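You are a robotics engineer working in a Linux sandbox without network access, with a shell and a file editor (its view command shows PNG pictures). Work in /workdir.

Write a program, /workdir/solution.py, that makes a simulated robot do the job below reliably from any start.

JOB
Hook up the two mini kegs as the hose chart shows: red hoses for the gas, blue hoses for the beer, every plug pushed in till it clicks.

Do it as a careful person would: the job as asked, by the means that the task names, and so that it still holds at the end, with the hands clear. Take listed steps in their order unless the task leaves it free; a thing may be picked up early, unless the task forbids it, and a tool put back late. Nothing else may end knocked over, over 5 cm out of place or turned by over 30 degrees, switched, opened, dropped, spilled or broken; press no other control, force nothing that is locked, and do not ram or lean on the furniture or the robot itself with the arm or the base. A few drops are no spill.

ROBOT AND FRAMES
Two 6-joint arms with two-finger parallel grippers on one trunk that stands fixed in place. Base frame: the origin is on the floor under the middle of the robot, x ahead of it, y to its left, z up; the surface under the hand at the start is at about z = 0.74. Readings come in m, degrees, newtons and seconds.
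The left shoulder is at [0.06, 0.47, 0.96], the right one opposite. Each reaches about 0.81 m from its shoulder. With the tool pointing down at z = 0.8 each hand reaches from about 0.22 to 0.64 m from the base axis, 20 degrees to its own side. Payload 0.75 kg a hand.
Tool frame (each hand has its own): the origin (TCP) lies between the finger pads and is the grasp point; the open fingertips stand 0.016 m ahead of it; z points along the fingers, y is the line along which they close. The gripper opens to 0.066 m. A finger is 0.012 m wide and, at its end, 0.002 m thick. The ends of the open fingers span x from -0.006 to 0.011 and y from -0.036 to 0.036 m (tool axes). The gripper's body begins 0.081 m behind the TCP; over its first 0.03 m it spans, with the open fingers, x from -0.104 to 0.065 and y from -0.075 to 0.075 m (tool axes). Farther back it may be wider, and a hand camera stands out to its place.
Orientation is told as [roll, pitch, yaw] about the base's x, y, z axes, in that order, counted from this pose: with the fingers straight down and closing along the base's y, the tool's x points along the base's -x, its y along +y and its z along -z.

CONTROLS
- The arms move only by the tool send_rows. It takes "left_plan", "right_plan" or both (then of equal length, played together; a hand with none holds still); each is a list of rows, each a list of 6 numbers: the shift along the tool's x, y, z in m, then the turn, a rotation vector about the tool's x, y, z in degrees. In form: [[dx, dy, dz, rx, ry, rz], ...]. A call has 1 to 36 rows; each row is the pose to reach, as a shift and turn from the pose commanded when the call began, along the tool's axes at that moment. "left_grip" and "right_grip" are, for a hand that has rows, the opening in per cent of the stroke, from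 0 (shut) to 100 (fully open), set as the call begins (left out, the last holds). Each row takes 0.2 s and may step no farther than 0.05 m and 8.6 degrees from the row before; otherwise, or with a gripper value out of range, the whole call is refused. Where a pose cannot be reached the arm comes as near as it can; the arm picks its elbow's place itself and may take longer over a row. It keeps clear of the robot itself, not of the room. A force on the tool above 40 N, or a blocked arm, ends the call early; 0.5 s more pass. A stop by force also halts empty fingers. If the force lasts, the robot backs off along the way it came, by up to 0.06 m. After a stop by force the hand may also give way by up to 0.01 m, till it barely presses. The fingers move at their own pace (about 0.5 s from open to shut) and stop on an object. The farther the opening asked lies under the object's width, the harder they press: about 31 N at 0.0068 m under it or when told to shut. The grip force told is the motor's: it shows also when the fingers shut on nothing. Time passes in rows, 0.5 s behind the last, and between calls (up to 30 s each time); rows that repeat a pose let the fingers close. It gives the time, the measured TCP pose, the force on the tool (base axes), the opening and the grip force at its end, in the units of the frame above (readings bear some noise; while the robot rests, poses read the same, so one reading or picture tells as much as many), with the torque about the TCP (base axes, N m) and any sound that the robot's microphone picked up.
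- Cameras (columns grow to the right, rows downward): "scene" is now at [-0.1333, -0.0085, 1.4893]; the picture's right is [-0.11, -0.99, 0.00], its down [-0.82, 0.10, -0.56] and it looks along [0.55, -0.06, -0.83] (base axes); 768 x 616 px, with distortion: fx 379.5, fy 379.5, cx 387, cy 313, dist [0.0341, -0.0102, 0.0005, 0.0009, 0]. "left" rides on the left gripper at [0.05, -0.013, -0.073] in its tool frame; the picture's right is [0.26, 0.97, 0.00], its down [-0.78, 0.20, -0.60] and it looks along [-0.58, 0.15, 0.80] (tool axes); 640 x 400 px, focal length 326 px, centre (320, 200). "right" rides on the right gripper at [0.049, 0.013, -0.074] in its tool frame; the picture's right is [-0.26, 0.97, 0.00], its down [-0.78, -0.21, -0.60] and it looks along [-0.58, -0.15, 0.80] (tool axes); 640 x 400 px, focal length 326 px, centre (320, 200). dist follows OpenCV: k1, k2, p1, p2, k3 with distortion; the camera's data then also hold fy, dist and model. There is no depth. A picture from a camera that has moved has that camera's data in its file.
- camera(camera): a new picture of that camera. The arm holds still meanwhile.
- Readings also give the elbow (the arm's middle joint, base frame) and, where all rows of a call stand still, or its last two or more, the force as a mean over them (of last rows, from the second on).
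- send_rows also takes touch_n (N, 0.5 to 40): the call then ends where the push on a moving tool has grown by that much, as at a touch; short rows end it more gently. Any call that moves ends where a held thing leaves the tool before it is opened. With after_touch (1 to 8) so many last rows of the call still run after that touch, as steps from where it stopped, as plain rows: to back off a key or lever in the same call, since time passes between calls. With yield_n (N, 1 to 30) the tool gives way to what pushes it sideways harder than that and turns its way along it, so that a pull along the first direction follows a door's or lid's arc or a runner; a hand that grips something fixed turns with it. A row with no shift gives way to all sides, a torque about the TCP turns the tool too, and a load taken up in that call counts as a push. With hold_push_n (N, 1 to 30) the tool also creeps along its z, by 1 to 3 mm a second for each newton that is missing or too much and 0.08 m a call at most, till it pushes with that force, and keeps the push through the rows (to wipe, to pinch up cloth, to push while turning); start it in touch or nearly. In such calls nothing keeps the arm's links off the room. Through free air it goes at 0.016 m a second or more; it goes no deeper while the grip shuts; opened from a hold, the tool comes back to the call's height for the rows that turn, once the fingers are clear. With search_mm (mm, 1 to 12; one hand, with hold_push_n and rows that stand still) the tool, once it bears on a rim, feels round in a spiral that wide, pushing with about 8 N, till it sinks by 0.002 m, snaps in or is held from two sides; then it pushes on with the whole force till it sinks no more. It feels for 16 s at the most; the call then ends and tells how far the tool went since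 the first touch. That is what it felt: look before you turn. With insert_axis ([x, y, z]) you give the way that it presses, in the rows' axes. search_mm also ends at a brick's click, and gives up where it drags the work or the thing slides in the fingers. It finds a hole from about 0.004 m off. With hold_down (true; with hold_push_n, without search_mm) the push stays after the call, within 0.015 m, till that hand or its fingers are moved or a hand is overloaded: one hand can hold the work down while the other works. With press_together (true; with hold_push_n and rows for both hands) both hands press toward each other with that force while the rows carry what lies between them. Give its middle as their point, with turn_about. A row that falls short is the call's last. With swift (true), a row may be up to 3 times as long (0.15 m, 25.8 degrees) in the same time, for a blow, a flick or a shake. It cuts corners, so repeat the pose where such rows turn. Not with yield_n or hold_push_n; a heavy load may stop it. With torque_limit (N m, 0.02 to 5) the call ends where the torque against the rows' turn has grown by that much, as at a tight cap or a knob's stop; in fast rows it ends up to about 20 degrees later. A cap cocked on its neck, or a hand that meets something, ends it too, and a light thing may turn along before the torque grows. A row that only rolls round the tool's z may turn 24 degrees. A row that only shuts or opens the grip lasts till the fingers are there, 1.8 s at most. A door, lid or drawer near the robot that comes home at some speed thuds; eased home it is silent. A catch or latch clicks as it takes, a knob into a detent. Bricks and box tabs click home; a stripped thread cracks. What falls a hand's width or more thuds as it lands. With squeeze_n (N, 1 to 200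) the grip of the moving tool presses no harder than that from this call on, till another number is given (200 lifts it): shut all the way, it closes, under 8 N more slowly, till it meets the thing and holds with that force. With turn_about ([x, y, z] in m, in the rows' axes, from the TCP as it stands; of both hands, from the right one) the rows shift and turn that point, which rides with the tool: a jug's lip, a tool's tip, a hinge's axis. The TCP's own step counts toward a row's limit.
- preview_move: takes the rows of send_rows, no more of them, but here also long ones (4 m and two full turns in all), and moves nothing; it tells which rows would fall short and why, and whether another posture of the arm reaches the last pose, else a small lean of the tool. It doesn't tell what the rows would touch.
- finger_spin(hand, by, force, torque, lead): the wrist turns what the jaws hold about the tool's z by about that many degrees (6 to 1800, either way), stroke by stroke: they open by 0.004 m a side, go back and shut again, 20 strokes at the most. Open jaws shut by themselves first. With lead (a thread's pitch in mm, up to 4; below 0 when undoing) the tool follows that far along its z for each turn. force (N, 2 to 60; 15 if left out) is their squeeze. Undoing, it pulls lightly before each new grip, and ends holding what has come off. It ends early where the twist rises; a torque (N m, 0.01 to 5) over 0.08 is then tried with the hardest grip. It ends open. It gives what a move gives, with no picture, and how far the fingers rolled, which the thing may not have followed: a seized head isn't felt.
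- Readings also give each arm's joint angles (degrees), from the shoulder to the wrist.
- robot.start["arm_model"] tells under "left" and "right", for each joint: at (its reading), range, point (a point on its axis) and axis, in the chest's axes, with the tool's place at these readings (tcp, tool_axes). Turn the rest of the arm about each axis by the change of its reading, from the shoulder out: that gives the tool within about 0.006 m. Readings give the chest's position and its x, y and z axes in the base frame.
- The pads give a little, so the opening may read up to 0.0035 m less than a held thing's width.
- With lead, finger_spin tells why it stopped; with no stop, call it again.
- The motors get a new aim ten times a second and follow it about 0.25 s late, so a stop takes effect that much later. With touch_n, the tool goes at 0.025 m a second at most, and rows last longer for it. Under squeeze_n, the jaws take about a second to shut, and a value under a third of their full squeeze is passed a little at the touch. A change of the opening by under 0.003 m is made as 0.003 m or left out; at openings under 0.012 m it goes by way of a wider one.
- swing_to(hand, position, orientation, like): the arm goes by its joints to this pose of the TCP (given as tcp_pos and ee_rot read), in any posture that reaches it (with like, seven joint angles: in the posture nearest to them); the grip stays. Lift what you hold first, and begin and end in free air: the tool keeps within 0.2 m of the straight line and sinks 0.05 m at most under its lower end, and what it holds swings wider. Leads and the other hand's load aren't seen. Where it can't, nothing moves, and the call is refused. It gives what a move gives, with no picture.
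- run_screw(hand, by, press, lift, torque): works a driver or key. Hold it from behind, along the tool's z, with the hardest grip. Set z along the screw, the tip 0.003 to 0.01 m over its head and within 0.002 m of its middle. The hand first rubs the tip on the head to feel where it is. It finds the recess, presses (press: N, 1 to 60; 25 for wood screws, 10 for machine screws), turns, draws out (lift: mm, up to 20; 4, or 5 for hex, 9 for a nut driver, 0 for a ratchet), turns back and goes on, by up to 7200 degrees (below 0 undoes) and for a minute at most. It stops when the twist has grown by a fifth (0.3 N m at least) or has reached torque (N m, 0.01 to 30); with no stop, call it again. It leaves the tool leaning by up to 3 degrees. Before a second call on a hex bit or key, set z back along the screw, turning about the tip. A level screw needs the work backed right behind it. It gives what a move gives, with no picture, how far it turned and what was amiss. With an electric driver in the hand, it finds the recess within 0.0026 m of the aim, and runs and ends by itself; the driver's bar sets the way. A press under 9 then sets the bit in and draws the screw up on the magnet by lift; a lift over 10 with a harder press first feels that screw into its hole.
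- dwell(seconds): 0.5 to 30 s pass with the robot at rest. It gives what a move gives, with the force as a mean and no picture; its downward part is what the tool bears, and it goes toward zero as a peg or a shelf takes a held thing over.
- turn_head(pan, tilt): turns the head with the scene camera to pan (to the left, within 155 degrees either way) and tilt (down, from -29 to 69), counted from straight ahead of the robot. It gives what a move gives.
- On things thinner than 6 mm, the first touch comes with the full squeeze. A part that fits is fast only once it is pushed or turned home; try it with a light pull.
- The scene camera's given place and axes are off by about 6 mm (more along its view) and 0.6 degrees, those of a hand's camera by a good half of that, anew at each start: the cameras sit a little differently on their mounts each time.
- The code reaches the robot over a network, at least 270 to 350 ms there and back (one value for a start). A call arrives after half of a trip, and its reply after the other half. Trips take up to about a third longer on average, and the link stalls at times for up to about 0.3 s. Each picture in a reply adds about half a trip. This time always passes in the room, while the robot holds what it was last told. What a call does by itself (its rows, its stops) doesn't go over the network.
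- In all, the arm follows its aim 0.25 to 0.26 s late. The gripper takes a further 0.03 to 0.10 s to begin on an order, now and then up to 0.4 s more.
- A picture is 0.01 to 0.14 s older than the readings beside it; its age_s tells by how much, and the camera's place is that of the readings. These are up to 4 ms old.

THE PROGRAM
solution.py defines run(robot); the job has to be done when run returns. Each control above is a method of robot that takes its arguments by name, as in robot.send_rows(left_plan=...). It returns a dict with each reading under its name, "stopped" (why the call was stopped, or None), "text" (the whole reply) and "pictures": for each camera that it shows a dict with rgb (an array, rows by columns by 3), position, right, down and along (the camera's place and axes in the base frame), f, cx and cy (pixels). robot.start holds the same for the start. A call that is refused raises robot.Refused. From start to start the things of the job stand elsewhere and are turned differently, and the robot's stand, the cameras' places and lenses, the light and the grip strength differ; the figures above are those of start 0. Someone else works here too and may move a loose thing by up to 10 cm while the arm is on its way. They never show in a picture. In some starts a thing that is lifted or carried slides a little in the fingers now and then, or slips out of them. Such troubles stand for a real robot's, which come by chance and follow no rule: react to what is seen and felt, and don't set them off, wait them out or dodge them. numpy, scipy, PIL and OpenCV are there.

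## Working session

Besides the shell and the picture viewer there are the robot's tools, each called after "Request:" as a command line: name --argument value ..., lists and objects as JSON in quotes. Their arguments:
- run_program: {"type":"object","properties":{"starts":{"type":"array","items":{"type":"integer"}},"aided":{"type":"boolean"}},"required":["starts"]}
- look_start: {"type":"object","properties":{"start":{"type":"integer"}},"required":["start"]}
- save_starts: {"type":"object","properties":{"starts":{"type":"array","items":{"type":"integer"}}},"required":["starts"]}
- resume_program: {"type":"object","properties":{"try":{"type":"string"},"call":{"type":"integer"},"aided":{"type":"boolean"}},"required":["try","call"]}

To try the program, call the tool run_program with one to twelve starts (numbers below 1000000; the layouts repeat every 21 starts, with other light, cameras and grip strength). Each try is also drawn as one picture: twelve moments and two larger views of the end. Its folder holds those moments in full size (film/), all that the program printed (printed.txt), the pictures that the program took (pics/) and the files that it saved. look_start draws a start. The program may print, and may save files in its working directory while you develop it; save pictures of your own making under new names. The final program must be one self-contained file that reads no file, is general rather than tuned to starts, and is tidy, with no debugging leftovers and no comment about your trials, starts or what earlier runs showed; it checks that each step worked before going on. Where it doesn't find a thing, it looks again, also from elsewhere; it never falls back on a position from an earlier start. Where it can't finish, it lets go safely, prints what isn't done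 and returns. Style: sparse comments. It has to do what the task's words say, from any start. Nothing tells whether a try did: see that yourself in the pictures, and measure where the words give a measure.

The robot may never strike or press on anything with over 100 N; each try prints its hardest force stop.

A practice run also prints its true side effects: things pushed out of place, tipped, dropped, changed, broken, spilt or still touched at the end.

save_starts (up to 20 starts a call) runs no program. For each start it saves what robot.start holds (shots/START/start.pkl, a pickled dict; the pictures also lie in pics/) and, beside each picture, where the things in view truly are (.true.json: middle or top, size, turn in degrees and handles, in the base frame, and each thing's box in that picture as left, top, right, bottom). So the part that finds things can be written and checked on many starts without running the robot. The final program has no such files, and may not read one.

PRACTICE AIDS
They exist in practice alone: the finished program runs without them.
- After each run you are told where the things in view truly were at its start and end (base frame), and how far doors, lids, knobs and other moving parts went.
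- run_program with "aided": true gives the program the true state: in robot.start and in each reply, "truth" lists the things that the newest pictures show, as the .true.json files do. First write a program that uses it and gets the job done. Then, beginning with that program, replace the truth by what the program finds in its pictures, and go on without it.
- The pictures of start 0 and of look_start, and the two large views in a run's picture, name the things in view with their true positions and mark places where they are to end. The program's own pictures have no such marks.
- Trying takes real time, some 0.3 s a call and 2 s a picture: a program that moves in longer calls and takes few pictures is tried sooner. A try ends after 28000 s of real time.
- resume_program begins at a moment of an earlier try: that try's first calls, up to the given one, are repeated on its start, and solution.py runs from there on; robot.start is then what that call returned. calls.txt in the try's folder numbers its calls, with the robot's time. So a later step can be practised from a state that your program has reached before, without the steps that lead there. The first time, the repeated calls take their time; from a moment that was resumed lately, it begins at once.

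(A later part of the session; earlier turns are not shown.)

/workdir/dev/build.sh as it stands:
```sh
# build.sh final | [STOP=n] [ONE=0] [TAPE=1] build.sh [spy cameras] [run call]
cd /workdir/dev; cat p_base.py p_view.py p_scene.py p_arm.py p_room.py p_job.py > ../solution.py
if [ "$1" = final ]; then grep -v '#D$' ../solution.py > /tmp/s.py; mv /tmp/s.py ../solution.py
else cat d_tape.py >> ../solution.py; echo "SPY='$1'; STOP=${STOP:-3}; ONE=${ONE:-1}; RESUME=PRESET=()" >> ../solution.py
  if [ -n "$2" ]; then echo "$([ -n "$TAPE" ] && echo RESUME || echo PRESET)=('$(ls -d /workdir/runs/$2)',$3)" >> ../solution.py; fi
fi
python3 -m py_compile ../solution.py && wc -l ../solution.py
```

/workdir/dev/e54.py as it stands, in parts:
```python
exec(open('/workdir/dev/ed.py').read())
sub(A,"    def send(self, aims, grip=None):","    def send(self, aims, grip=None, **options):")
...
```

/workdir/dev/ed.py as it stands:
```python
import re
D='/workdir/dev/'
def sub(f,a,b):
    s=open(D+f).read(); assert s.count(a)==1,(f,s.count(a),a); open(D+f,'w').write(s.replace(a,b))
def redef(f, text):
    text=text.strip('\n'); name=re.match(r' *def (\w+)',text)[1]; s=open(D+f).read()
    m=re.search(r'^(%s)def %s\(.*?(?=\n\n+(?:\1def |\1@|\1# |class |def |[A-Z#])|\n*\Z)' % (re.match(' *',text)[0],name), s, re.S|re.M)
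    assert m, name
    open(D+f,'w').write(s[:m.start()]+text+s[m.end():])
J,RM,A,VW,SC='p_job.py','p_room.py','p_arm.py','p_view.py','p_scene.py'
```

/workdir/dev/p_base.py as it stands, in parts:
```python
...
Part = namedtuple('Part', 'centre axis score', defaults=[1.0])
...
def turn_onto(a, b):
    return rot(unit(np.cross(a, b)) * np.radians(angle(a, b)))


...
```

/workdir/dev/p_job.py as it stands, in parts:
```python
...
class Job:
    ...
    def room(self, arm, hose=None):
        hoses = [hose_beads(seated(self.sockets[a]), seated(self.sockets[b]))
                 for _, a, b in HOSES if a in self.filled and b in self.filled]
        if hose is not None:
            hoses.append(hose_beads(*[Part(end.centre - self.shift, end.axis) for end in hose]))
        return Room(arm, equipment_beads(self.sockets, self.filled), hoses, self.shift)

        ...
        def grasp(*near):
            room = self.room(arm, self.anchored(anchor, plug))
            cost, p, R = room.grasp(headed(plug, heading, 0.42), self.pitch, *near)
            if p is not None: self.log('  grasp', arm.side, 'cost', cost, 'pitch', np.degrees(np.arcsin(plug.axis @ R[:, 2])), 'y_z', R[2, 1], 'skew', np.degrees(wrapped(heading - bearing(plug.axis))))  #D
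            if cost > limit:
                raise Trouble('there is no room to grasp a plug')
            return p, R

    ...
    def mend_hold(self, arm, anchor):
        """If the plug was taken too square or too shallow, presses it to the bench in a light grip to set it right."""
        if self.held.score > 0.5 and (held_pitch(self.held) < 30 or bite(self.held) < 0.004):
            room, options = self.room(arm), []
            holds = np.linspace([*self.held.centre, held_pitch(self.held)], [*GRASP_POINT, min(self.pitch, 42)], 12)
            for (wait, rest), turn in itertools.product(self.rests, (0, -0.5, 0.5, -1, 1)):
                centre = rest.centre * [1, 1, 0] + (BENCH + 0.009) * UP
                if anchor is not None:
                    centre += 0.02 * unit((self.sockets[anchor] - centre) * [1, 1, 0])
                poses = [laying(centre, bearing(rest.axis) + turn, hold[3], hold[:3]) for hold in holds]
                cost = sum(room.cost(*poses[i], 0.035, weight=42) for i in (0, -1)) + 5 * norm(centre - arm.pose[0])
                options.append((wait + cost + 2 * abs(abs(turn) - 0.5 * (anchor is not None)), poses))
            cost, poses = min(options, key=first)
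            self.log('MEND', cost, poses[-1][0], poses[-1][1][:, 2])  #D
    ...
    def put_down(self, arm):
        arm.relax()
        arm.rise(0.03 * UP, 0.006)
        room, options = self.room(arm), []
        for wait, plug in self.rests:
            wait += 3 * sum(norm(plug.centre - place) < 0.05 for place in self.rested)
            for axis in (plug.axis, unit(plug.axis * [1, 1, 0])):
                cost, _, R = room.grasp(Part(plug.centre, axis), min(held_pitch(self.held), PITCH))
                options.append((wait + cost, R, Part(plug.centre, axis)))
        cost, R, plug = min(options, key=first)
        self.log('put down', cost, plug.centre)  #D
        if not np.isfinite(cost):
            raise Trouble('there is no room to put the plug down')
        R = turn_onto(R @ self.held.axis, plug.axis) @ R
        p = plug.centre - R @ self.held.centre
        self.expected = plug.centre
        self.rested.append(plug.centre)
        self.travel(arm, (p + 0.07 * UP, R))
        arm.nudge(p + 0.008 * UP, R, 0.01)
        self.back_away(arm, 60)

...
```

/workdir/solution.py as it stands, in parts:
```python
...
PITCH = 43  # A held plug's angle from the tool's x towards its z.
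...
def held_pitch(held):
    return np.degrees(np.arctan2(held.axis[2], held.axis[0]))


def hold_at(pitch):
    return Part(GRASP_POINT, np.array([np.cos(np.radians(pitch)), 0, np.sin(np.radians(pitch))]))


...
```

```bash
cd /workdir; cat dev/d_tape.py; cat dev/tx.py
```

```text
import pickle, os, time
class Tape:
    """Development only: records replies, and replays an earlier try up to a call."""
    def __init__(self, robot, old=None, upto=0):
        self.robot, self.n, self.old = robot, 0, []
        self.Refused = getattr(robot, 'Refused', KeyError)
        self.out = open('tape.pkl', 'wb') if robot is not None else None
        if old:
            f = open(old + '/tape.pkl', 'rb')
            while len(self.old) <= upto:
                try: self.old.append(pickle.load(f))
                except EOFError: break
            self.start = self.keep(self.old.pop(0))
        else:
            self.start = self.keep(('start', None, self.pack(robot.start)))
    def pack(self, r):
        if isinstance(r, str): return r
        r = dict(r); r['pictures'] = {k: dict(v, rgb=cv2.imencode('.png', np.asarray(v['rgb']))[1]) for k, v in (r.get('pictures') or {}).items()}
        return r
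    def keep(self, e):
        if self.out: pickle.dump(e, self.out); self.out.flush()
        if isinstance(e[2], str): raise self.Refused(e[2])
        r = dict(e[2]); r['pictures'] = {k: dict(v, rgb=cv2.imdecode(v['rgb'], -1)) for k, v in r['pictures'].items()}
        return r
    def real(self, tag, name, a):
        self.n += 1
        try: r = self.pack(getattr(self.robot, name)(**a))
        except self.Refused as e: r = str(e)
        return self.keep((tag, a, r))
    def skip(self):
        while self.old and self.old[0][0] == 'spy':
            self.n += 1; self.keep(self.old.pop(0))
    def spy(self, camera):
        if self.old and self.old[0][0] == 'spy':
            self.n += 1; return self.keep(self.old.pop(0))
        if not self.old and self.robot is not None and camera in SPY: return self.real('spy', 'camera', dict(camera=camera))
        return {}
    def __getattr__(self, name):
        def call(**a):
            self.skip()
            if self.old:
                self.n += 1; e = self.old.pop(0)
                assert e[0] == name, ('replay differs', self.n, e[0], name)
                return self.keep(e)
            if self.robot is None: raise SystemExit
            return self.real(name, name, a)
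        return call
_run = run
def run(robot):
    np.set_printoptions(precision=4, suppress=True, linewidth=220, legacy='1.25')
    try:
        _run(Tape(robot, *RESUME))
    except Exception:
        import traceback; print(traceback.format_exc())
    print('\n' * 30 + ' ' * 3000)
def preset(robot, folder, call):
    """Development only: goes on from the state of an earlier try, whatever the program has become since."""
    f, T = open(folder + '/tape.pkl', 'rb'), []
    while len(T) <= call: T.append(pickle.load(f))
    tape = Tape.__new__(Tape)
    tape.robot, tape.n, tape.old, tape.Refused, tape.out = robot, call, [], robot.Refused, open('tape.pkl', 'wb')
    E = [tape.keep(e) if not isinstance(e[2], str) else {} for e in T]
    tape.start = E[0]
    job = Job(tape)
    L = [l for l in open(folder + '/printed.txt').read().split('\n') if l[:3].strip().isdigit() and int(l[:3]) <= call]
    print('\n'.join(l for l in L if ' survey ' in l or 'SEATED' in l or ' mount ' in l))
    for e in E: job.state = {**job.state, **e}
    job.sockets = find_sockets(View(E[[int(l[:3]) for l in L if ' survey ' in l][-1]]['pictures']['scene']))[0]
    job.filled = {l.split('SEATED ')[1].strip() for l in L if 'SEATED' in l}
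    for arm in job.arms:
        l = [l for l in L if ' mount ' + arm.side in l][-1]
        job.mounts[arm.side] = np.array(l.split('[')[1].split(']')[0].split(), float) / 1000
        view = View(E[0]['pictures'][arm.side]); arm.eye = arm.eye + view.R @ job.mounts[arm.side] @ Arm(Job(tape), arm.side).pose[1]
        arm.aim = arm.pose
    for hose in HOSES:
        if not job.filled.issuperset(hose[1:]):
            job.connect(*hose)
            if ONE: break
    job.look('scene')
if os.environ.get('X') is None:
    _full = run
    def run(robot):
        if not PRESET: return _full(robot)
        np.set_printoptions(precision=4, suppress=True, linewidth=220, legacy='1.25')
        try: preset(robot, *PRESET)
        except Exception:
            import traceback; print(traceback.format_exc())
        print('\n' * 30 + ' ' * 3000)
import sys; from show import tape
T=tape(sys.argv[1])
for n in sys.argv[2:]:
    e=T[int(n)]; print(n,e[0], e[2] if isinstance(e[2],str) else e[2]['text'][:900].replace('\n',' | '))
```

```bash
cd /workdir/dev; python3 tx.py 047_start53 439 440 441 442 443 444 445 446 447 | cut -c1-800; sed -n 1,262p p_room.py
```

```text
439 send_rows clock: 866.2 | left_tcp_pos: [0.456, 0.3435, 0.9369] | left_ee_rot: [-1.5, -46.6, 9.0] | left_wrist_force: [1.5, 0.6, -7.4] | left_mean force: [1.27, 0.15, -7.58] | left_wrist_torque: [-0.18, -0.05, -0.29] | left_grip_width: 0.0175 | left_grasp_force: 32.9 | left_joint angles: [29.7, -0.8, 0.0, 129.3, -68.1, 27.8, 94.0] | left_elbow: [0.1079, 0.443, 1.2609] | right_tcp_pos: [0.2447, -0.4489, 1.0993] | right_ee_rot: [0.1, -0.1, -0.1] | right_wrist_force: [0.0, -0.9, 0.9] | right_mean force: [0.12, -0.19, 0.04] | right_wrist_torque: [-0.04, 0.01, -0.03] | right_grip_width: 0.0294 | right_grasp_force: 0.0 | right_joint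 angles: [6.4, -32.3, 0.0, 111.9, 0.1, 100.2, 6.4] | right_elbow: [-0.0491, -0.4818, 1.2451] | left joints allow a turn about the tool's z of: [270.0, -80.0] | che
440 send_rows clock: 874.8 | left_tcp_pos: [0.3167, 0.1986, 0.8435] | left_ee_rot: [48.6, 45.1, 43.4] | left_wrist_force: [13.8, -11.0, -6.8] | left_wrist_torque: [0.21, 0.23, -0.08] | left_grip_width: 0.0174 | left_grasp_force: 33.0 | left_joint angles: [36.4, 53.0, 0.0, 68.3, 21.8, 117.3, 57.7] | left_elbow: [0.2821, 0.3061, 1.093] | right_tcp_pos: [0.2447, -0.4489, 1.0994] | right_ee_rot: [0.1, -0.2, -0.1] | right_wrist_force: [-0.4, 0.9, -0.6] | right_wrist_torque: [0.01, 0.01, 0.01] | right_grip_width: 0.0294 | right_grasp_force: 0.0 | right_joint angles: [6.4, -32.3, 0.0, 111.9, 0.1, 100.2, 6.4] | right_elbow: [-0.0491, -0.4818, 1.2451] | left joints allow a turn about the tool's z of: [230.0, -110.0] | chest position: [0.0002, -0.0, 0.9599] | chest axes: [[1.0, 0.0, 0.0], [0.0, 1.0,
441 send_rows clock: 877.8 | left_tcp_pos: [0.3535, 0.1967, 0.8279] | left_ee_rot: [1.8, 68.0, 43.5] | left_wrist_force: [-9.1, 1.7, 5.3] | left_mean force: [-5.8, 1.48, 3.32] | left_wrist_torque: [-0.04, 0.29, -0.24] | left_grip_width: 0.0175 | left_grasp_force: 33.5 | left_joint angles: [19.2, 45.9, 0.0, 92.1, 54.1, 91.5, 36.3] | left_elbow: [0.303, 0.3851, 1.1258] | right_tcp_pos: [0.2447, -0.4489, 1.0994] | right_ee_rot: [0.1, -0.2, -0.1] | right_wrist_force: [0.4, 0.8, 0.1] | right_mean force: [-0.07, 0.11, -0.14] | right_wrist_torque: [0.0, -0.02, 0.01] | right_grip_width: 0.0294 | right_grasp_force: 0.0 | right_joint angles: [6.4, -32.3, 0.0, 111.9, 0.1, 100.2, 6.4] | right_elbow: [-0.0491, -0.4818, 1.2451] | left joints allow a turn about the tool's z of: [210.0, -130.0] | chest po
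442 send_rows clock: 880.0 | left_tcp_pos: [0.3586, 0.1923, 0.8022] | left_ee_rot: [5.3, 67.2, 47.2] | left_wrist_force: [-4.7, 1.0, 9.9] | left_wrist_torque: [1.4, -1.57, 0.79] | left_grip_width: 0.0174 | left_grasp_force: 32.7 | left_joint angles: [19.6, 50.2, 0.0, 89.2, 53.9, 90.0, 36.9] | left_elbow: [0.313, 0.38, 1.1071] | right_tcp_pos: [0.2447, -0.4489, 1.0994] | right_ee_rot: [0.1, -0.2, -0.1] | right_wrist_force: [-0.1, 0.0, 0.0] | right_wrist_torque: [0.0, 0.0, 0.02] | right_grip_width: 0.0294 | right_grasp_force: 0.0 | right_joint angles: [6.4, -32.3, 0.0, 111.9, 0.1, 100.2, 6.4] | right_elbow: [-0.0491, -0.4818, 1.2451] | left joints allow a turn about the tool's z of: [210.0, -130.0] | chest position: [-0.0, -0.0001, 0.9599] | chest axes: [[1.0, 0.0, 0.0003], [0.0, 1.0, 0.0001
443 send_rows clock: 881.4 | left_tcp_pos: [0.3586, 0.1923, 0.8026] | left_ee_rot: [4.2, 67.3, 46.0] | left_wrist_force: [7.1, -2.6, -7.9] | left_mean force: [7.07, -3.38, -6.5] | left_wrist_torque: [0.01, 0.06, -0.02] | left_grip_width: 0.0174 | left_grasp_force: 33.2 | left_joint angles: [19.6, 50.1, 0.0, 89.2, 53.9, 90.0, 36.5] | left_elbow: [0.313, 0.38, 1.1071] | right_tcp_pos: [0.2447, -0.4489, 1.0994] | right_ee_rot: [0.1, -0.2, -0.1] | right_wrist_force: [0.9, -0.3, -0.2] | right_mean force: [-0.19, 0.21, 0.03] | right_wrist_torque: [0.0, 0.01, 0.0] | right_grip_width: 0.0294 | right_grasp_force: 0.0 | right_joint angles: [6.4, -32.3, 0.0, 111.9, 0.1, 100.2, 6.4] | right_elbow: [-0.0491, -0.4818, 1.2451] | left joints allow a turn about the tool's z of: [210.0, -130.0] | chest posi
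444 send_rows clock: 883.8 | left_tcp_pos: [0.3583, 0.1923, 0.8368] | left_ee_rot: [2.1, 67.4, 44.1] | left_wrist_force: [11.1, -5.5, -8.4] | left_mean force: [10.96, -4.84, -8.64] | left_wrist_torque: [0.12, -0.14, 0.09] | left_grip_width: 0.0174 | left_grasp_force: 32.8 | left_joint angles: [19.5, 45.1, 0.0, 91.1, 54.2, 91.7, 38.3] | left_elbow: [0.3001, 0.385, 1.1299] | right_tcp_pos: [0.2447, -0.4489, 1.0994] | right_ee_rot: [0.1, -0.2, -0.1] | right_wrist_force: [0.7, -1.3, 0.0] | right_mean force: [0.28, -0.1, -0.28] | right_wrist_torque: [0.01, 0.04, -0.01] | right_grip_width: 0.0294 | right_grasp_force: 0.0 | right_joint angles: [6.4, -32.3, 0.0, 111.9, 0.1, 100.2, 6.4] | right_elbow: [-0.0491, -0.4818, 1.2451] | left joints allow a turn about the tool's z of: [210.0, -130.0] | che
445 send_rows clock: 886.3 | left_tcp_pos: [0.3881, 0.1612, 0.8378] | left_ee_rot: [-2.4, 68.1, 49.3] | left_wrist_force: [-12.0, 3.5, 4.6] | left_mean force: [-10.7, 2.74, 3.93] | left_wrist_torque: [0.08, -0.28, 0.31] | left_grip_width: 0.0174 | left_grasp_force: 33.2 | left_joint angles: [20.2, 46.5, 0.0, 88.3, 62.3, 86.6, 41.6] | left_elbow: [0.303, 0.3811, 1.123] | right_tcp_pos: [0.2447, -0.4489, 1.0994] | right_ee_rot: [0.1, -0.2, -0.1] | right_wrist_force: [0.2, -1.4, 0.3] | right_mean force: [0.23, 0.07, 0.43] | right_wrist_torque: [0.05, -0.01, 0.0] | right_grip_width: 0.0294 | right_grasp_force: 0.1 | right_joint angles: [6.4, -32.3, 0.0, 111.9, 0.1, 100.2, 6.4] | right_elbow: [-0.0491, -0.4818, 1.2451] | left joints allow a turn about the tool's z of: [210.0, -130.0] | chest po
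446 send_rows clock: 888.9 | left_tcp_pos: [0.3951, 0.155, 0.8035] | left_ee_rot: [1.7, 67.9, 54.6] | left_wrist_force: [1.2, -0.9, 3.4] | left_wrist_torque: [1.1, -0.87, 0.71] | left_grip_width: 0.0174 | left_grasp_force: 32.9 | left_joint angles: [20.5, 52.0, 0.0, 85.0, 63.1, 84.7, 41.6] | left_elbow: [0.3159, 0.374, 1.0981] | right_tcp_pos: [0.2447, -0.4489, 1.0994] | right_ee_rot: [0.1, -0.2, -0.1] | right_wrist_force: [-0.1, 0.2, 0.5] | right_wrist_torque: [0.0, 0.03, -0.01] | right_grip_width: 0.0294 | right_grasp_force: 0.1 | right_joint angles: [6.4, -32.3, 0.0, 111.9, 0.1, 100.2, 6.4] | right_elbow: [-0.0491, -0.4818, 1.2451] | left joints allow a turn about the tool's z of: [210.0, -130.0] | chest position: [-0.0, -0.0001, 0.9599] | chest axes: [[1.0, -0.0001, 0.0002], [0.0001, 1
447 send_rows clock: 890.5 | left_tcp_pos: [0.3951, 0.1551, 0.8037] | left_ee_rot: [-0.5, 67.9, 52.2] | left_wrist_force: [7.2, -3.7, -7.2] | left_mean force: [7.88, -3.44, -7.08] | left_wrist_torque: [-0.11, 0.16, -0.08] | left_grip_width: 0.0174 | left_grasp_force: 33.2 | left_joint angles: [20.5, 51.9, 0.0, 85.1, 63.1, 84.7, 40.7] | left_elbow: [0.3159, 0.374, 1.0981] | right_tcp_pos: [0.2447, -0.4489, 1.0994] | right_ee_rot: [0.1, -0.2, -0.1] | right_wrist_force: [0.4, 0.0, -0.4] | right_mean force: [-0.2, 0.14, 0.07] | right_wrist_torque: [-0.04, -0.01, 0.01] | right_grip_width: 0.0294 | right_grasp_force: 0.1 | right_joint angles: [6.4, -32.3, 0.0, 111.9, 0.1, 100.2, 6.4] | right_elbow: [-0.0491, -0.4818, 1.2451] | left joints allow a turn about the tool's z of: [210.0, -130.0] | che


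# ---------------------------------------------------------------- planning

# The hand as boxes in tool axes (x from, x to, y from, y to, z from, z to): fingers, rail, camera, mount, wrist.
HAND = 0.001 * np.array([(-9, 15, -19, 19, -12, 13), (-17, 23, -28, 28, -35, -12), (-28, 30, -45, 45, -81, -35),
                         (-23, 23, -75, 75, -105, -81), (23, 66, -27, 1, -100, -62), (-96, -23, -21, 21, -135, -90),
                         (-105, -96, -21, 21, -125, -110), (-40, 40, -42, 42, -245, -105)]).reshape(-1, 3, 2)
HAND_CORNERS = np.array([corner for box in HAND[2:] for corner in itertools.product(*box)])
FINGER_ENDS = np.array([[x, y, 0.016] for x in (-0.002, 0.008) for y in (-0.017, 0.017)])
LUMP = np.array([-0.09, 0, -0.115])
GRASP_POINT = np.array([0.002, 0, 0.009])
PITCH = 43  # A held plug's angle from the tool's x towards its z.
AZIMUTHS = np.radians(np.arange(-104, 105, 4))
LOOKOUTS = (-0.27, -0.18, 0.22), (-0.24, 0.42, 0.22), (-0.24, 0.45, 0.28), (-0.27, -0.24, 0.28)


def beads(radius, *points):
    """Balls (x, y, z, radius) along a line of points."""
    rows = [np.linspace(a, b, int(norm(b - a) / radius) + 2) for a, b in zip(points, points[1:])]
    return np.pad(np.vstack(rows), ((0, 0), (0, 1)), constant_values=radius)


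def hose_beads(a, b):
    """Balls along the likely course of a hose between two plugs."""
    t = np.linspace(0, 1, 30)[:, None]
    start, end = a.centre - 0.02 * a.axis, b.centre - 0.02 * b.axis
    curves = [(1 - t) ** 2 * (1 + 2 * t) * start + t ** 2 * (3 - 2 * t) * end
              - 3 * h * t * (1 - t) * ((1 - t) * a.axis + t * b.axis) for h in np.arange(0.04, 0.3, 0.02)]
    curve = min(curves, key=lambda c: abs(norm(np.diff(c, axis=0)).sum() - HOSE_LENGTH))
    return np.pad(curve, ((0, 0), (0, 1)), constant_values=0.004)


def seated(socket):
    return Part(socket + 0.0145 * UP, -UP)


def equipment_beads(sockets, filled):
    outlet, inlet, _, last, *kegs, pale, stout = [sockets[name] for name in SOCKETS]
    rows = [beads(0.018, outlet + [0, -0.005, -0.018], outlet + [0, 0.05, -0.018], outlet + [-0.02, 0.05, -0.018]),
            beads(0.02, outlet + [0, 0.04, -0.03], outlet + [0, 0.04, -0.15])]
    rows += [beads(0.019, inlet + [0, 0.012, -z], last + [0, -0.012, -z]) for z in (0.018, 0.055)]
    for gas, beer in (kegs[:2], kegs[2:]):
        middle = (gas + beer) / 2
        rows += [beads(0.017, gas - 0.015 * UP, beer - 0.015 * UP),
                 beads(0.066, middle - 0.078 * UP, middle - 0.18 * UP)]
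    rows += [beads(0.02, pale + [x, 0.02, -z], stout + [x, -0.02, -z])
             for x, z in ((0, 0.019), (-0.022, 0.019), (-0.022, 0.06), (-0.022, 0.11))]
    for tap in (pale, stout):
        rows += [beads(0.019, tap + [-0.0725, 0, 0.02], tap + [-0.0725, 0, -0.03]),
                 beads(0.013, tap + [-0.045, 0, -0.045], tap + [-0.075, 0, -0.045], tap + [-0.09, 0, -0.08])]
    rows += [beads(0.01, sockets[name] + 0.008 * UP, sockets[name] + 0.03 * UP) for name in filled]
    return np.vstack(rows)


class Room:
    """What one arm has to keep clear of: the equipment, the robot's own front, and if it can the hoses."""

    def __init__(self, arm, hard, hoses, shift):
        self.arm = arm
        own = [beads(0.03, np.array([0.143, -0.56, z]), np.array([0.143, 0.56, z])) for z in (0.79, 0.842)]
        self.hard, self.hoses = np.vstack([hard + [*shift, 0], *own]), [hose + [*shift, 0] for hose in hoses]
        self.boxes = HAND.copy()
        self.boxes[:, 1] = np.sort(HAND[:, 1] * arm.left)

    def gap(self, balls, p, R, first_box=0):
        local, boxes = ((balls[:, :3] - p) @ R)[:, None], self.boxes[first_box:]
        out = np.maximum(boxes[..., 0] - local, local - boxes[..., 1])
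        return (norm(np.maximum(out, 0)) + np.minimum(out.max(-1), 0) - balls[:, 3:]).min()

    def cost(self, p, R, margin=0.03, first_box=0, weight=12):
        cost = self.arm.strain(p, R)
        if np.isfinite(cost):
            cost += weight * max(0, 1 - self.gap(self.hard, p, R, first_box) / margin) ** 2
            cost += sum(0.6 * np.clip(1 - self.gap(hose, p, R, 2) / 0.015, 0, 1.8) ** 2 for hose in self.hoses)
        return cost

    def grasp(self, plug, pitch=PITCH, near=None, leeway=0.3):
        """The best grasp of a plug as (cost, p, R), if possible within the leeway (radians) of a given orientation."""
        centre, axis = plug[:2]
        rear = max(0, -axis[2])
        floor = centre[2] - max(0.009 + 0.01 * rear, 0.003 + TIP * rear)
        top = across(axis)[1] * -1
        best = np.inf, np.inf, None, None
        tilts = [*np.arange(pitch, 30, -4), min(pitch, 20), 8, -10]
        for roll, tilt in itertools.product(np.arange(-180, 180, 12), tilts):
            over = rot(axis * np.radians(roll)) @ top
            z = axis * np.sin(np.radians(tilt)) - over * np.cos(np.radians(tilt))
            y = np.cross(axis, over)
            R = np.column_stack([np.cross(y, z), y, z])
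            p = centre - R @ GRASP_POINT
            lift = max(0, floor - 0.0005 - p[2] - (FINGER_ENDS @ R[2]).min())
            if lift > 0.0055 * max(over[2], 0) or p[2] + (HAND_CORNERS @ R[2]).min() < floor + 0.002:
                continue
            p = p + over * lift / max(over[2], 0.1)
            cost = (lift / 0.002) ** 2 + min(((tilt - pitch) / 5) ** 2, 7.5 + abs(tilt - pitch) / 40)
            cost += 0.8 * (1 - over[2]) + 3 * R[2, 1] ** 2
            change = 0 if near is None else (norm(rotvec(R @ near.T)) / leeway) ** 2
            if cost + change < best[0]:
                cost += self.cost(p, R, 0.026, weight=42) + 0.3 * self.cost(*backed(p, R, 0.1), 0.04)
                cost += 35 * max(0, 1 - self.gap(self.hard, *backed(p, R, 0.05)) / 0.02) ** 2
                best = min(best, (cost + change, cost, p, R), key=first)
        return best[1:]

    def insertion(self, socket, held):
        """The cost of plugging in with the hand facing along each of the azimuths."""
        costs = 0.5 * (AZIMUTHS - bearing(socket - self.arm.shoulder)) ** 2
        for i, azimuth in enumerate(AZIMUTHS):
            R = upright(held, azimuth)
            costs[i] += self.cost(*holding(held, socket - 0.009 * UP, R), 0.022, 1)
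            if np.isfinite(costs[i]):
                costs[i] += 0.3 * self.cost(*holding(held, socket + 0.01 * UP, R), 0.022, 1)
                costs[i] += 0.3 * min(self.cost(*lookout(socket, azimuth, self.arm, 1)), 8)
        return (costs + ndimage.maximum_filter1d(np.where(np.isfinite(costs), costs, 0), 5)) / 2

    def best_pitch(self, socket):
        """The pitch to hold a plug at for this socket, and the cost of each azimuth. A flatter hand reaches farther."""
        options = []
        for pitch in (PITCH, PITCH - 4, PITCH - 8):
            costs = self.insertion(socket, hold_at(pitch - 3)) + (PITCH - pitch) ** 2 / 30
            farther = socket + 0.01 * unit((socket - self.arm.shoulder) * [1, 1, 0])
            costs += 6 * np.isinf(self.insertion(farther, hold_at(pitch + 1)))
            options.append((costs.min(), pitch, costs))
            if costs.min() < 3:
                break
        return min(options, key=first)[1:]

    def route(self, poses, low):
        """The poses, bent upward or towards the robot where they come too close to something."""
        bump = np.sqrt(np.abs(np.sin(np.pi * np.arange(1, len(poses) + 1) / len(poses))))
        options = []
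        for back, up in itertools.product((0, 0.05, 0.1), (0, 0.05, 0.1, 0.16)):
            path = [(p + k * np.array([-back, 0, up]), R) for (p, R), k in zip(poses, bump)]
            detour = 2 * back + (35 if low else 2) * up
            options.append((np.mean([self.cost(*pose, 0.05) for pose in path]) + detour, path))
            if options[0][0] < 0.1:
                break
        return min(options, key=first)


def fouling(way):
    """The cost, for each azimuth, of the hand's body pushing aside a hose that arches this way."""
    return np.maximum(0, (np.degrees(np.sign(way[1]) * (bearing(way) - AZIMUTHS)) - 115) / 20) ** 2


def hoisting(arm, held, start, end):
    """A pose between two in which a loose hose, drawn along its own length, hangs well clear of the bench."""
    tail, options = -unit(start[1] @ held.axis * [1, 1, 0]), []
    turns = [R for _, R in carry_path(start, held, end)]
    for clear, share, along in itertools.product((0.17, 0.14, 0.11, 0.08), (0.4, 0.6, 0.8, 1), np.arange(-3, 4) * 0.06):
        R = turns[int(share * (len(turns) - 1))]
        hose = -R @ held.axis
        tip = np.array([0.37 - 0.1 * hose[0], (start[0] + along * tail)[1], BENCH + 0.45 - 0.1 * hose[2] + clear])
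        pose = holding(held, tip, R)
        options.append((((0.17 - clear) / 0.035) ** 2 + share + 4 * norm(tip - end[0]) + arm.strain(*pose), pose))
    options = [(cost + 5 * sum(any(np.isinf(arm.strain(*step)) for step in carry_path(a, held, b))
                               for a, b in ((start, pose), (pose, end))), pose)
               for cost, pose in sorted(options, key=first)[:25]]
    return min([(25, end), *options], key=first)[1]


def dangling(arm, held, spot):
    """How to hold a hose so that its far plug dangles a little beyond the spot, as (cost, pose)."""
    way, best = unit(spot.axis * [1, 1, 0]), (np.inf, None)
    for short, swing in itertools.product((0, 0.025, 0.055, 0.095, 0.145, 0.2), (0, -0.3, 0.3, -0.6, 0.6)):
        lean, place = rot(UP * swing) @ way, (spot.centre + (0.045 - short) * way) * [1, 1, 0]
        least = 30 * short + (short / 0.05) ** 2 + 2 * lean[0] ** 2 + swing ** 2 + 100 * max(0, 0.305 - place[0])
        for azimuth, cost in zip(AZIMUTHS[::3], (least + 2 * fouling(lean) + 0.5 * AZIMUTHS ** 2)[::3]):
            if cost < best[0]:
                R = rot(np.cross(UP, lean) * np.pi / 4) @ upright(held, azimuth)
                pose = holding(held, place - 0.13 * lean + (BENCH + 0.385) * UP, R)
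                best = min(best, (cost + arm.strain(*pose), pose), key=first)
    return best


def backed(p, R, distance):
    return p + R @ [0.2 * distance, 0, -distance], R


def facing(azimuth, dip):
    """The tool pointing that way and that far below level, with its camera underneath."""
    z = level(azimuth) * np.cos(dip) - UP * np.sin(dip)
    y = level(azimuth + np.pi / 2)
    return np.column_stack([np.cross(y, z), y, z])


def upright(held, azimuth, up=UP):
    R = facing(azimuth, np.radians(held_pitch(held)))
    return turn_onto(R @ held.axis, -up) @ R


def held_pitch(held):
    return np.degrees(np.arctan2(held.axis[2], held.axis[0]))


def hold_at(pitch):
    return Part(GRASP_POINT, np.array([np.cos(np.radians(pitch)), 0, np.sin(np.radians(pitch))]))


def nose_down(way, socket):
    """The axis of a plug on the bench that is tipped forward by its hose, which arches down from the socket."""
    dip = 0.23 + 3 * (socket[2] - SPLITTER_TOP)
    return way * np.cos(dip) - UP * np.sin(dip)


def headed(plug, azimuth, limit=np.pi):
    return plug._replace(axis=rot(UP * np.clip(wrapped(azimuth - bearing(plug.axis)), -limit, limit)) @ plug.axis)


def tip_of(plug):
    return plug.centre + TIP * plug.axis


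def jutting(held):
    return (tip_of(held) - FINGER_ENDS[2] * [1, 0, 1]) @ held.axis


def bite(held):
    """How far the fingers' ends reach past the plug's axis."""
    return np.cross(FINGER_ENDS[0] - held.centre, held.axis)[1]


def holding(held, tip, R):
    return tip - R @ tip_of(held), R


def laying(centre, azimuth, pitch, grasp_point=GRASP_POINT):
    """The pose of a hand that holds a level plug at this place, with its tip pointing that way."""
    R = facing(azimuth + np.pi, np.radians(90 + pitch))
    return centre - R @ grasp_point, R


def lookout(socket, azimuth, arm, view):
    """A pose whose camera sees the socket past the fingers and the held plug."""
    slope, aside, distance = LOOKOUTS[view]
    R = facing(azimuth, np.radians(43))
    return socket - R @ ([0.05, -0.013 * arm.left, -0.073] + distance * unit([slope, aside * arm.left, 1])), R


def peeking(arm, held, ring, azimuth, height, beyond, aside=0.0):
    """A pose with the plug upright and this high over the ring, whose camera sees the ring just past the tip."""
    mark = tip_of(held) + beyond * held.axis + [0, aside, 0]
    ray, R = mark - arm.eye, upright(held, azimuth, ring.axis)
    return ring.centre - R @ (mark + ray * (height - beyond) / (ray @ held.axis)), R


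def carry_path(start, held, end):
    """Poses between two, such that the hose stays on its side of the hand instead of swinging over it."""
    def described(p, R):
        hose = -R @ held.axis
        azimuth = bearing((turn_onto(hose, UP) @ R)[:, 2])
        return np.r_[p + R @ tip_of(held), azimuth, wrapped(bearing(hose) - azimuth), np.radians(angle(hose, UP))]

    a, b = described(*start), described(*end)
    if b[5] < 0.35:
        limit = max(abs(a[4]), 2.0)
        b[4] = np.clip(a[4] + a[3] - b[3], -limit, limit)
    n = int(max(norm(b[:3] - a[:3]) / 0.02, np.abs(b[3:] - a[3:]).max() / 0.07)) + 1
    steps = [(x[:3], rot(level(x[3] + x[4] + np.pi / 2) * x[5]) @ upright(held, x[3]))
             for x in np.linspace(a, b, n + 1)[1:]]
    rest = rotvec(end[1] @ steps[-1][1].T)
    return [holding(held, tip, rot(rest * (i + 1) / n) @ R) for i, (tip, R) in enumerate(steps)]
```

```bash
cd /workdir/dev; cat > /tmp/e.py <<'EOF'
exec(open('/workdir/dev/ed.py').read())
sub(J, """        room, options = self.room(arm), []
        for wait, plug in self.rests:
            wait += 3""", """        room, pitch, options = self.room(arm), min(held_pitch(self.held), PITCH), []
        for wait, plug in self.rests:
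            wait += 3""")
sub(J, "room.grasp(Part(plug.centre, axis), min(held_pitch(self.held), PITCH))", "room.grasp(Part(plug.centre, axis), pitch)")
sub(J, "R = turn_onto(R @ self.held.axis, plug.axis) @ R\n        p = plug.centre - R @ self.held.centre", "R = turn_onto(R @ hold_at(pitch).axis, plug.axis) @ R\n        p = plug.centre - R @ self.held.centre")
EOF
python3 /tmp/e.py; sed -n 408,428p p_job.py; sh build.sh final; awk 'length>120' ../solution.py; grep -n '#' ../solution.py | cut -c1-170; cat p_base.py
```

```text
    def put_down(self, arm):
        arm.relax()
        arm.rise(0.03 * UP, 0.006)
        room, pitch, options = self.room(arm), min(held_pitch(self.held), PITCH), []
        for wait, plug in self.rests:
            wait += 3 * sum(norm(plug.centre - place) < 0.05 for place in self.rested)
            for axis in (plug.axis, unit(plug.axis * [1, 1, 0])):
                cost, _, R = room.grasp(Part(plug.centre, axis), pitch)
                options.append((wait + cost, R, Part(plug.centre, axis)))
        cost, R, plug = min(options, key=first)
        self.log('put down', cost, plug.centre)  #D
        if not np.isfinite(cost):
            raise Trouble('there is no room to put the plug down')
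        R = turn_onto(R @ hold_at(pitch).axis, plug.axis) @ R
        p = plug.centre - R @ self.held.centre
        self.expected = plug.centre
        self.rested.append(plug.centre)
        self.travel(arm, (p + 0.07 * UP, R))
        arm.nudge(p + 0.008 * UP, R, 0.01)
        self.back_away(arm, 60)

1705 ../solution.py
21:# A plug (its axis points to the tip) or a socket's ring (its axis points up), and how well it fits the picture.
75:# ---------------------------------------------------------------- pictures
188:# A plug's profile: (place along the axis from the middle of its coloured body towards the tip, radius).
345:            # A hose that lies against a plug makes it look wider and nearer.
353:# A finger's outline near its end, in tool axes from the middle of its inner face: outer edge, end, inner edge.
375:# ---------------------------------------------------------------- the bench, from the head
507:    # The arch over the socket may look kinked; over the bench a sharp turn leads onto another hose.
519:# ---------------------------------------------------------------- arms
523:# Degrees to each joint's end, and to a straight elbow and wrist: the least, the ample, and how much they matter.
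707:# ---------------------------------------------------------------- planning
709:# The hand as boxes in tool axes (x from, x to, y from, y to, z from, z to): fingers, rail, camera, mount, wrist.
717:PITCH = 43  # A held plug's angle from the tool's x towards its z.
969:# ---------------------------------------------------------------- the job
1010:    # Moving about
1057:    # Finding things
1163:            # A far end that lies on the bench would swing away if the hand rose much.
1213:    # Handling a plug
1266:            # The back of the hand may bear on an arching hose and shove its plug ahead.
1496:    # Choosing what to do
1516:            # The plug trails behind the hand, which mostly leaves it nearer to the equipment than planned.
"""Hooks up two mini kegs: three red gas hoses and two blue beer hoses, as on the hose chart."""
import itertools
from collections import namedtuple

import cv2
import numpy as np
from scipy import ndimage
from scipy.spatial.transform import Rotation

UP = np.array([0.0, 0.0, 1.0])
TOOL_DOWN = np.diag([-1.0, 1.0, -1.0])
BENCH, SPLITTER_TOP, KEG_TOP = 0.74, 0.822, 0.923
KEG_SPAN = 0.028
SOCKETS = ('regulator OUT', 'splitter IN', 'splitter PALE', 'splitter STOUT', 'pale keg GAS', 'pale keg BEER',
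           'stout keg GAS', 'stout keg BEER', 'tap PALE', 'tap STOUT')
HOSES = (('blue', 'tap PALE', 'pale keg BEER'), ('blue', 'tap STOUT', 'stout keg BEER'),
         ('red', 'splitter PALE', 'pale keg GAS'), ('red', 'splitter STOUT', 'stout keg GAS'),
         ('red', 'regulator OUT', 'splitter IN'))
HOSE_LENGTH = 0.43

# A plug (its axis points to the tip) or a socket's ring (its axis points up), and how well it fits the picture.
Part = namedtuple('Part', 'centre axis score', defaults=[1.0])


class Trouble(Exception):
    """A step did not work."""


def first(option):
    return option[0]


def norm(v):
    return np.linalg.norm(v, axis=-1)


def unit(v):
    v = np.asarray(v, float)
    return v / np.maximum(norm(v), 1e-12)[..., None]


def rot(vector):
    return cv2.Rodrigues(np.asarray(vector, float))[0]


def rotvec(R):
    return Rotation.from_matrix(R).as_rotvec()


def angle(a, b):
    return np.degrees(np.arccos(np.clip(np.sum(unit(a) * unit(b), -1), -1, 1)))


def turn_onto(a, b):
    return rot(unit(np.cross(a, b)) * np.radians(angle(a, b)))


def level(azimuth):
    return np.array([np.cos(azimuth), np.sin(azimuth), 0.0])


def bearing(v):
    return np.arctan2(v[1], v[0])


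def wrapped(radians):
    return (radians + np.pi) % (2 * np.pi) - np.pi


def across(d):
    a = unit(np.cross(d, UP if abs(d[2]) < 0.9 else [1.0, 0, 0]))
    return a, np.cross(d, a)
```

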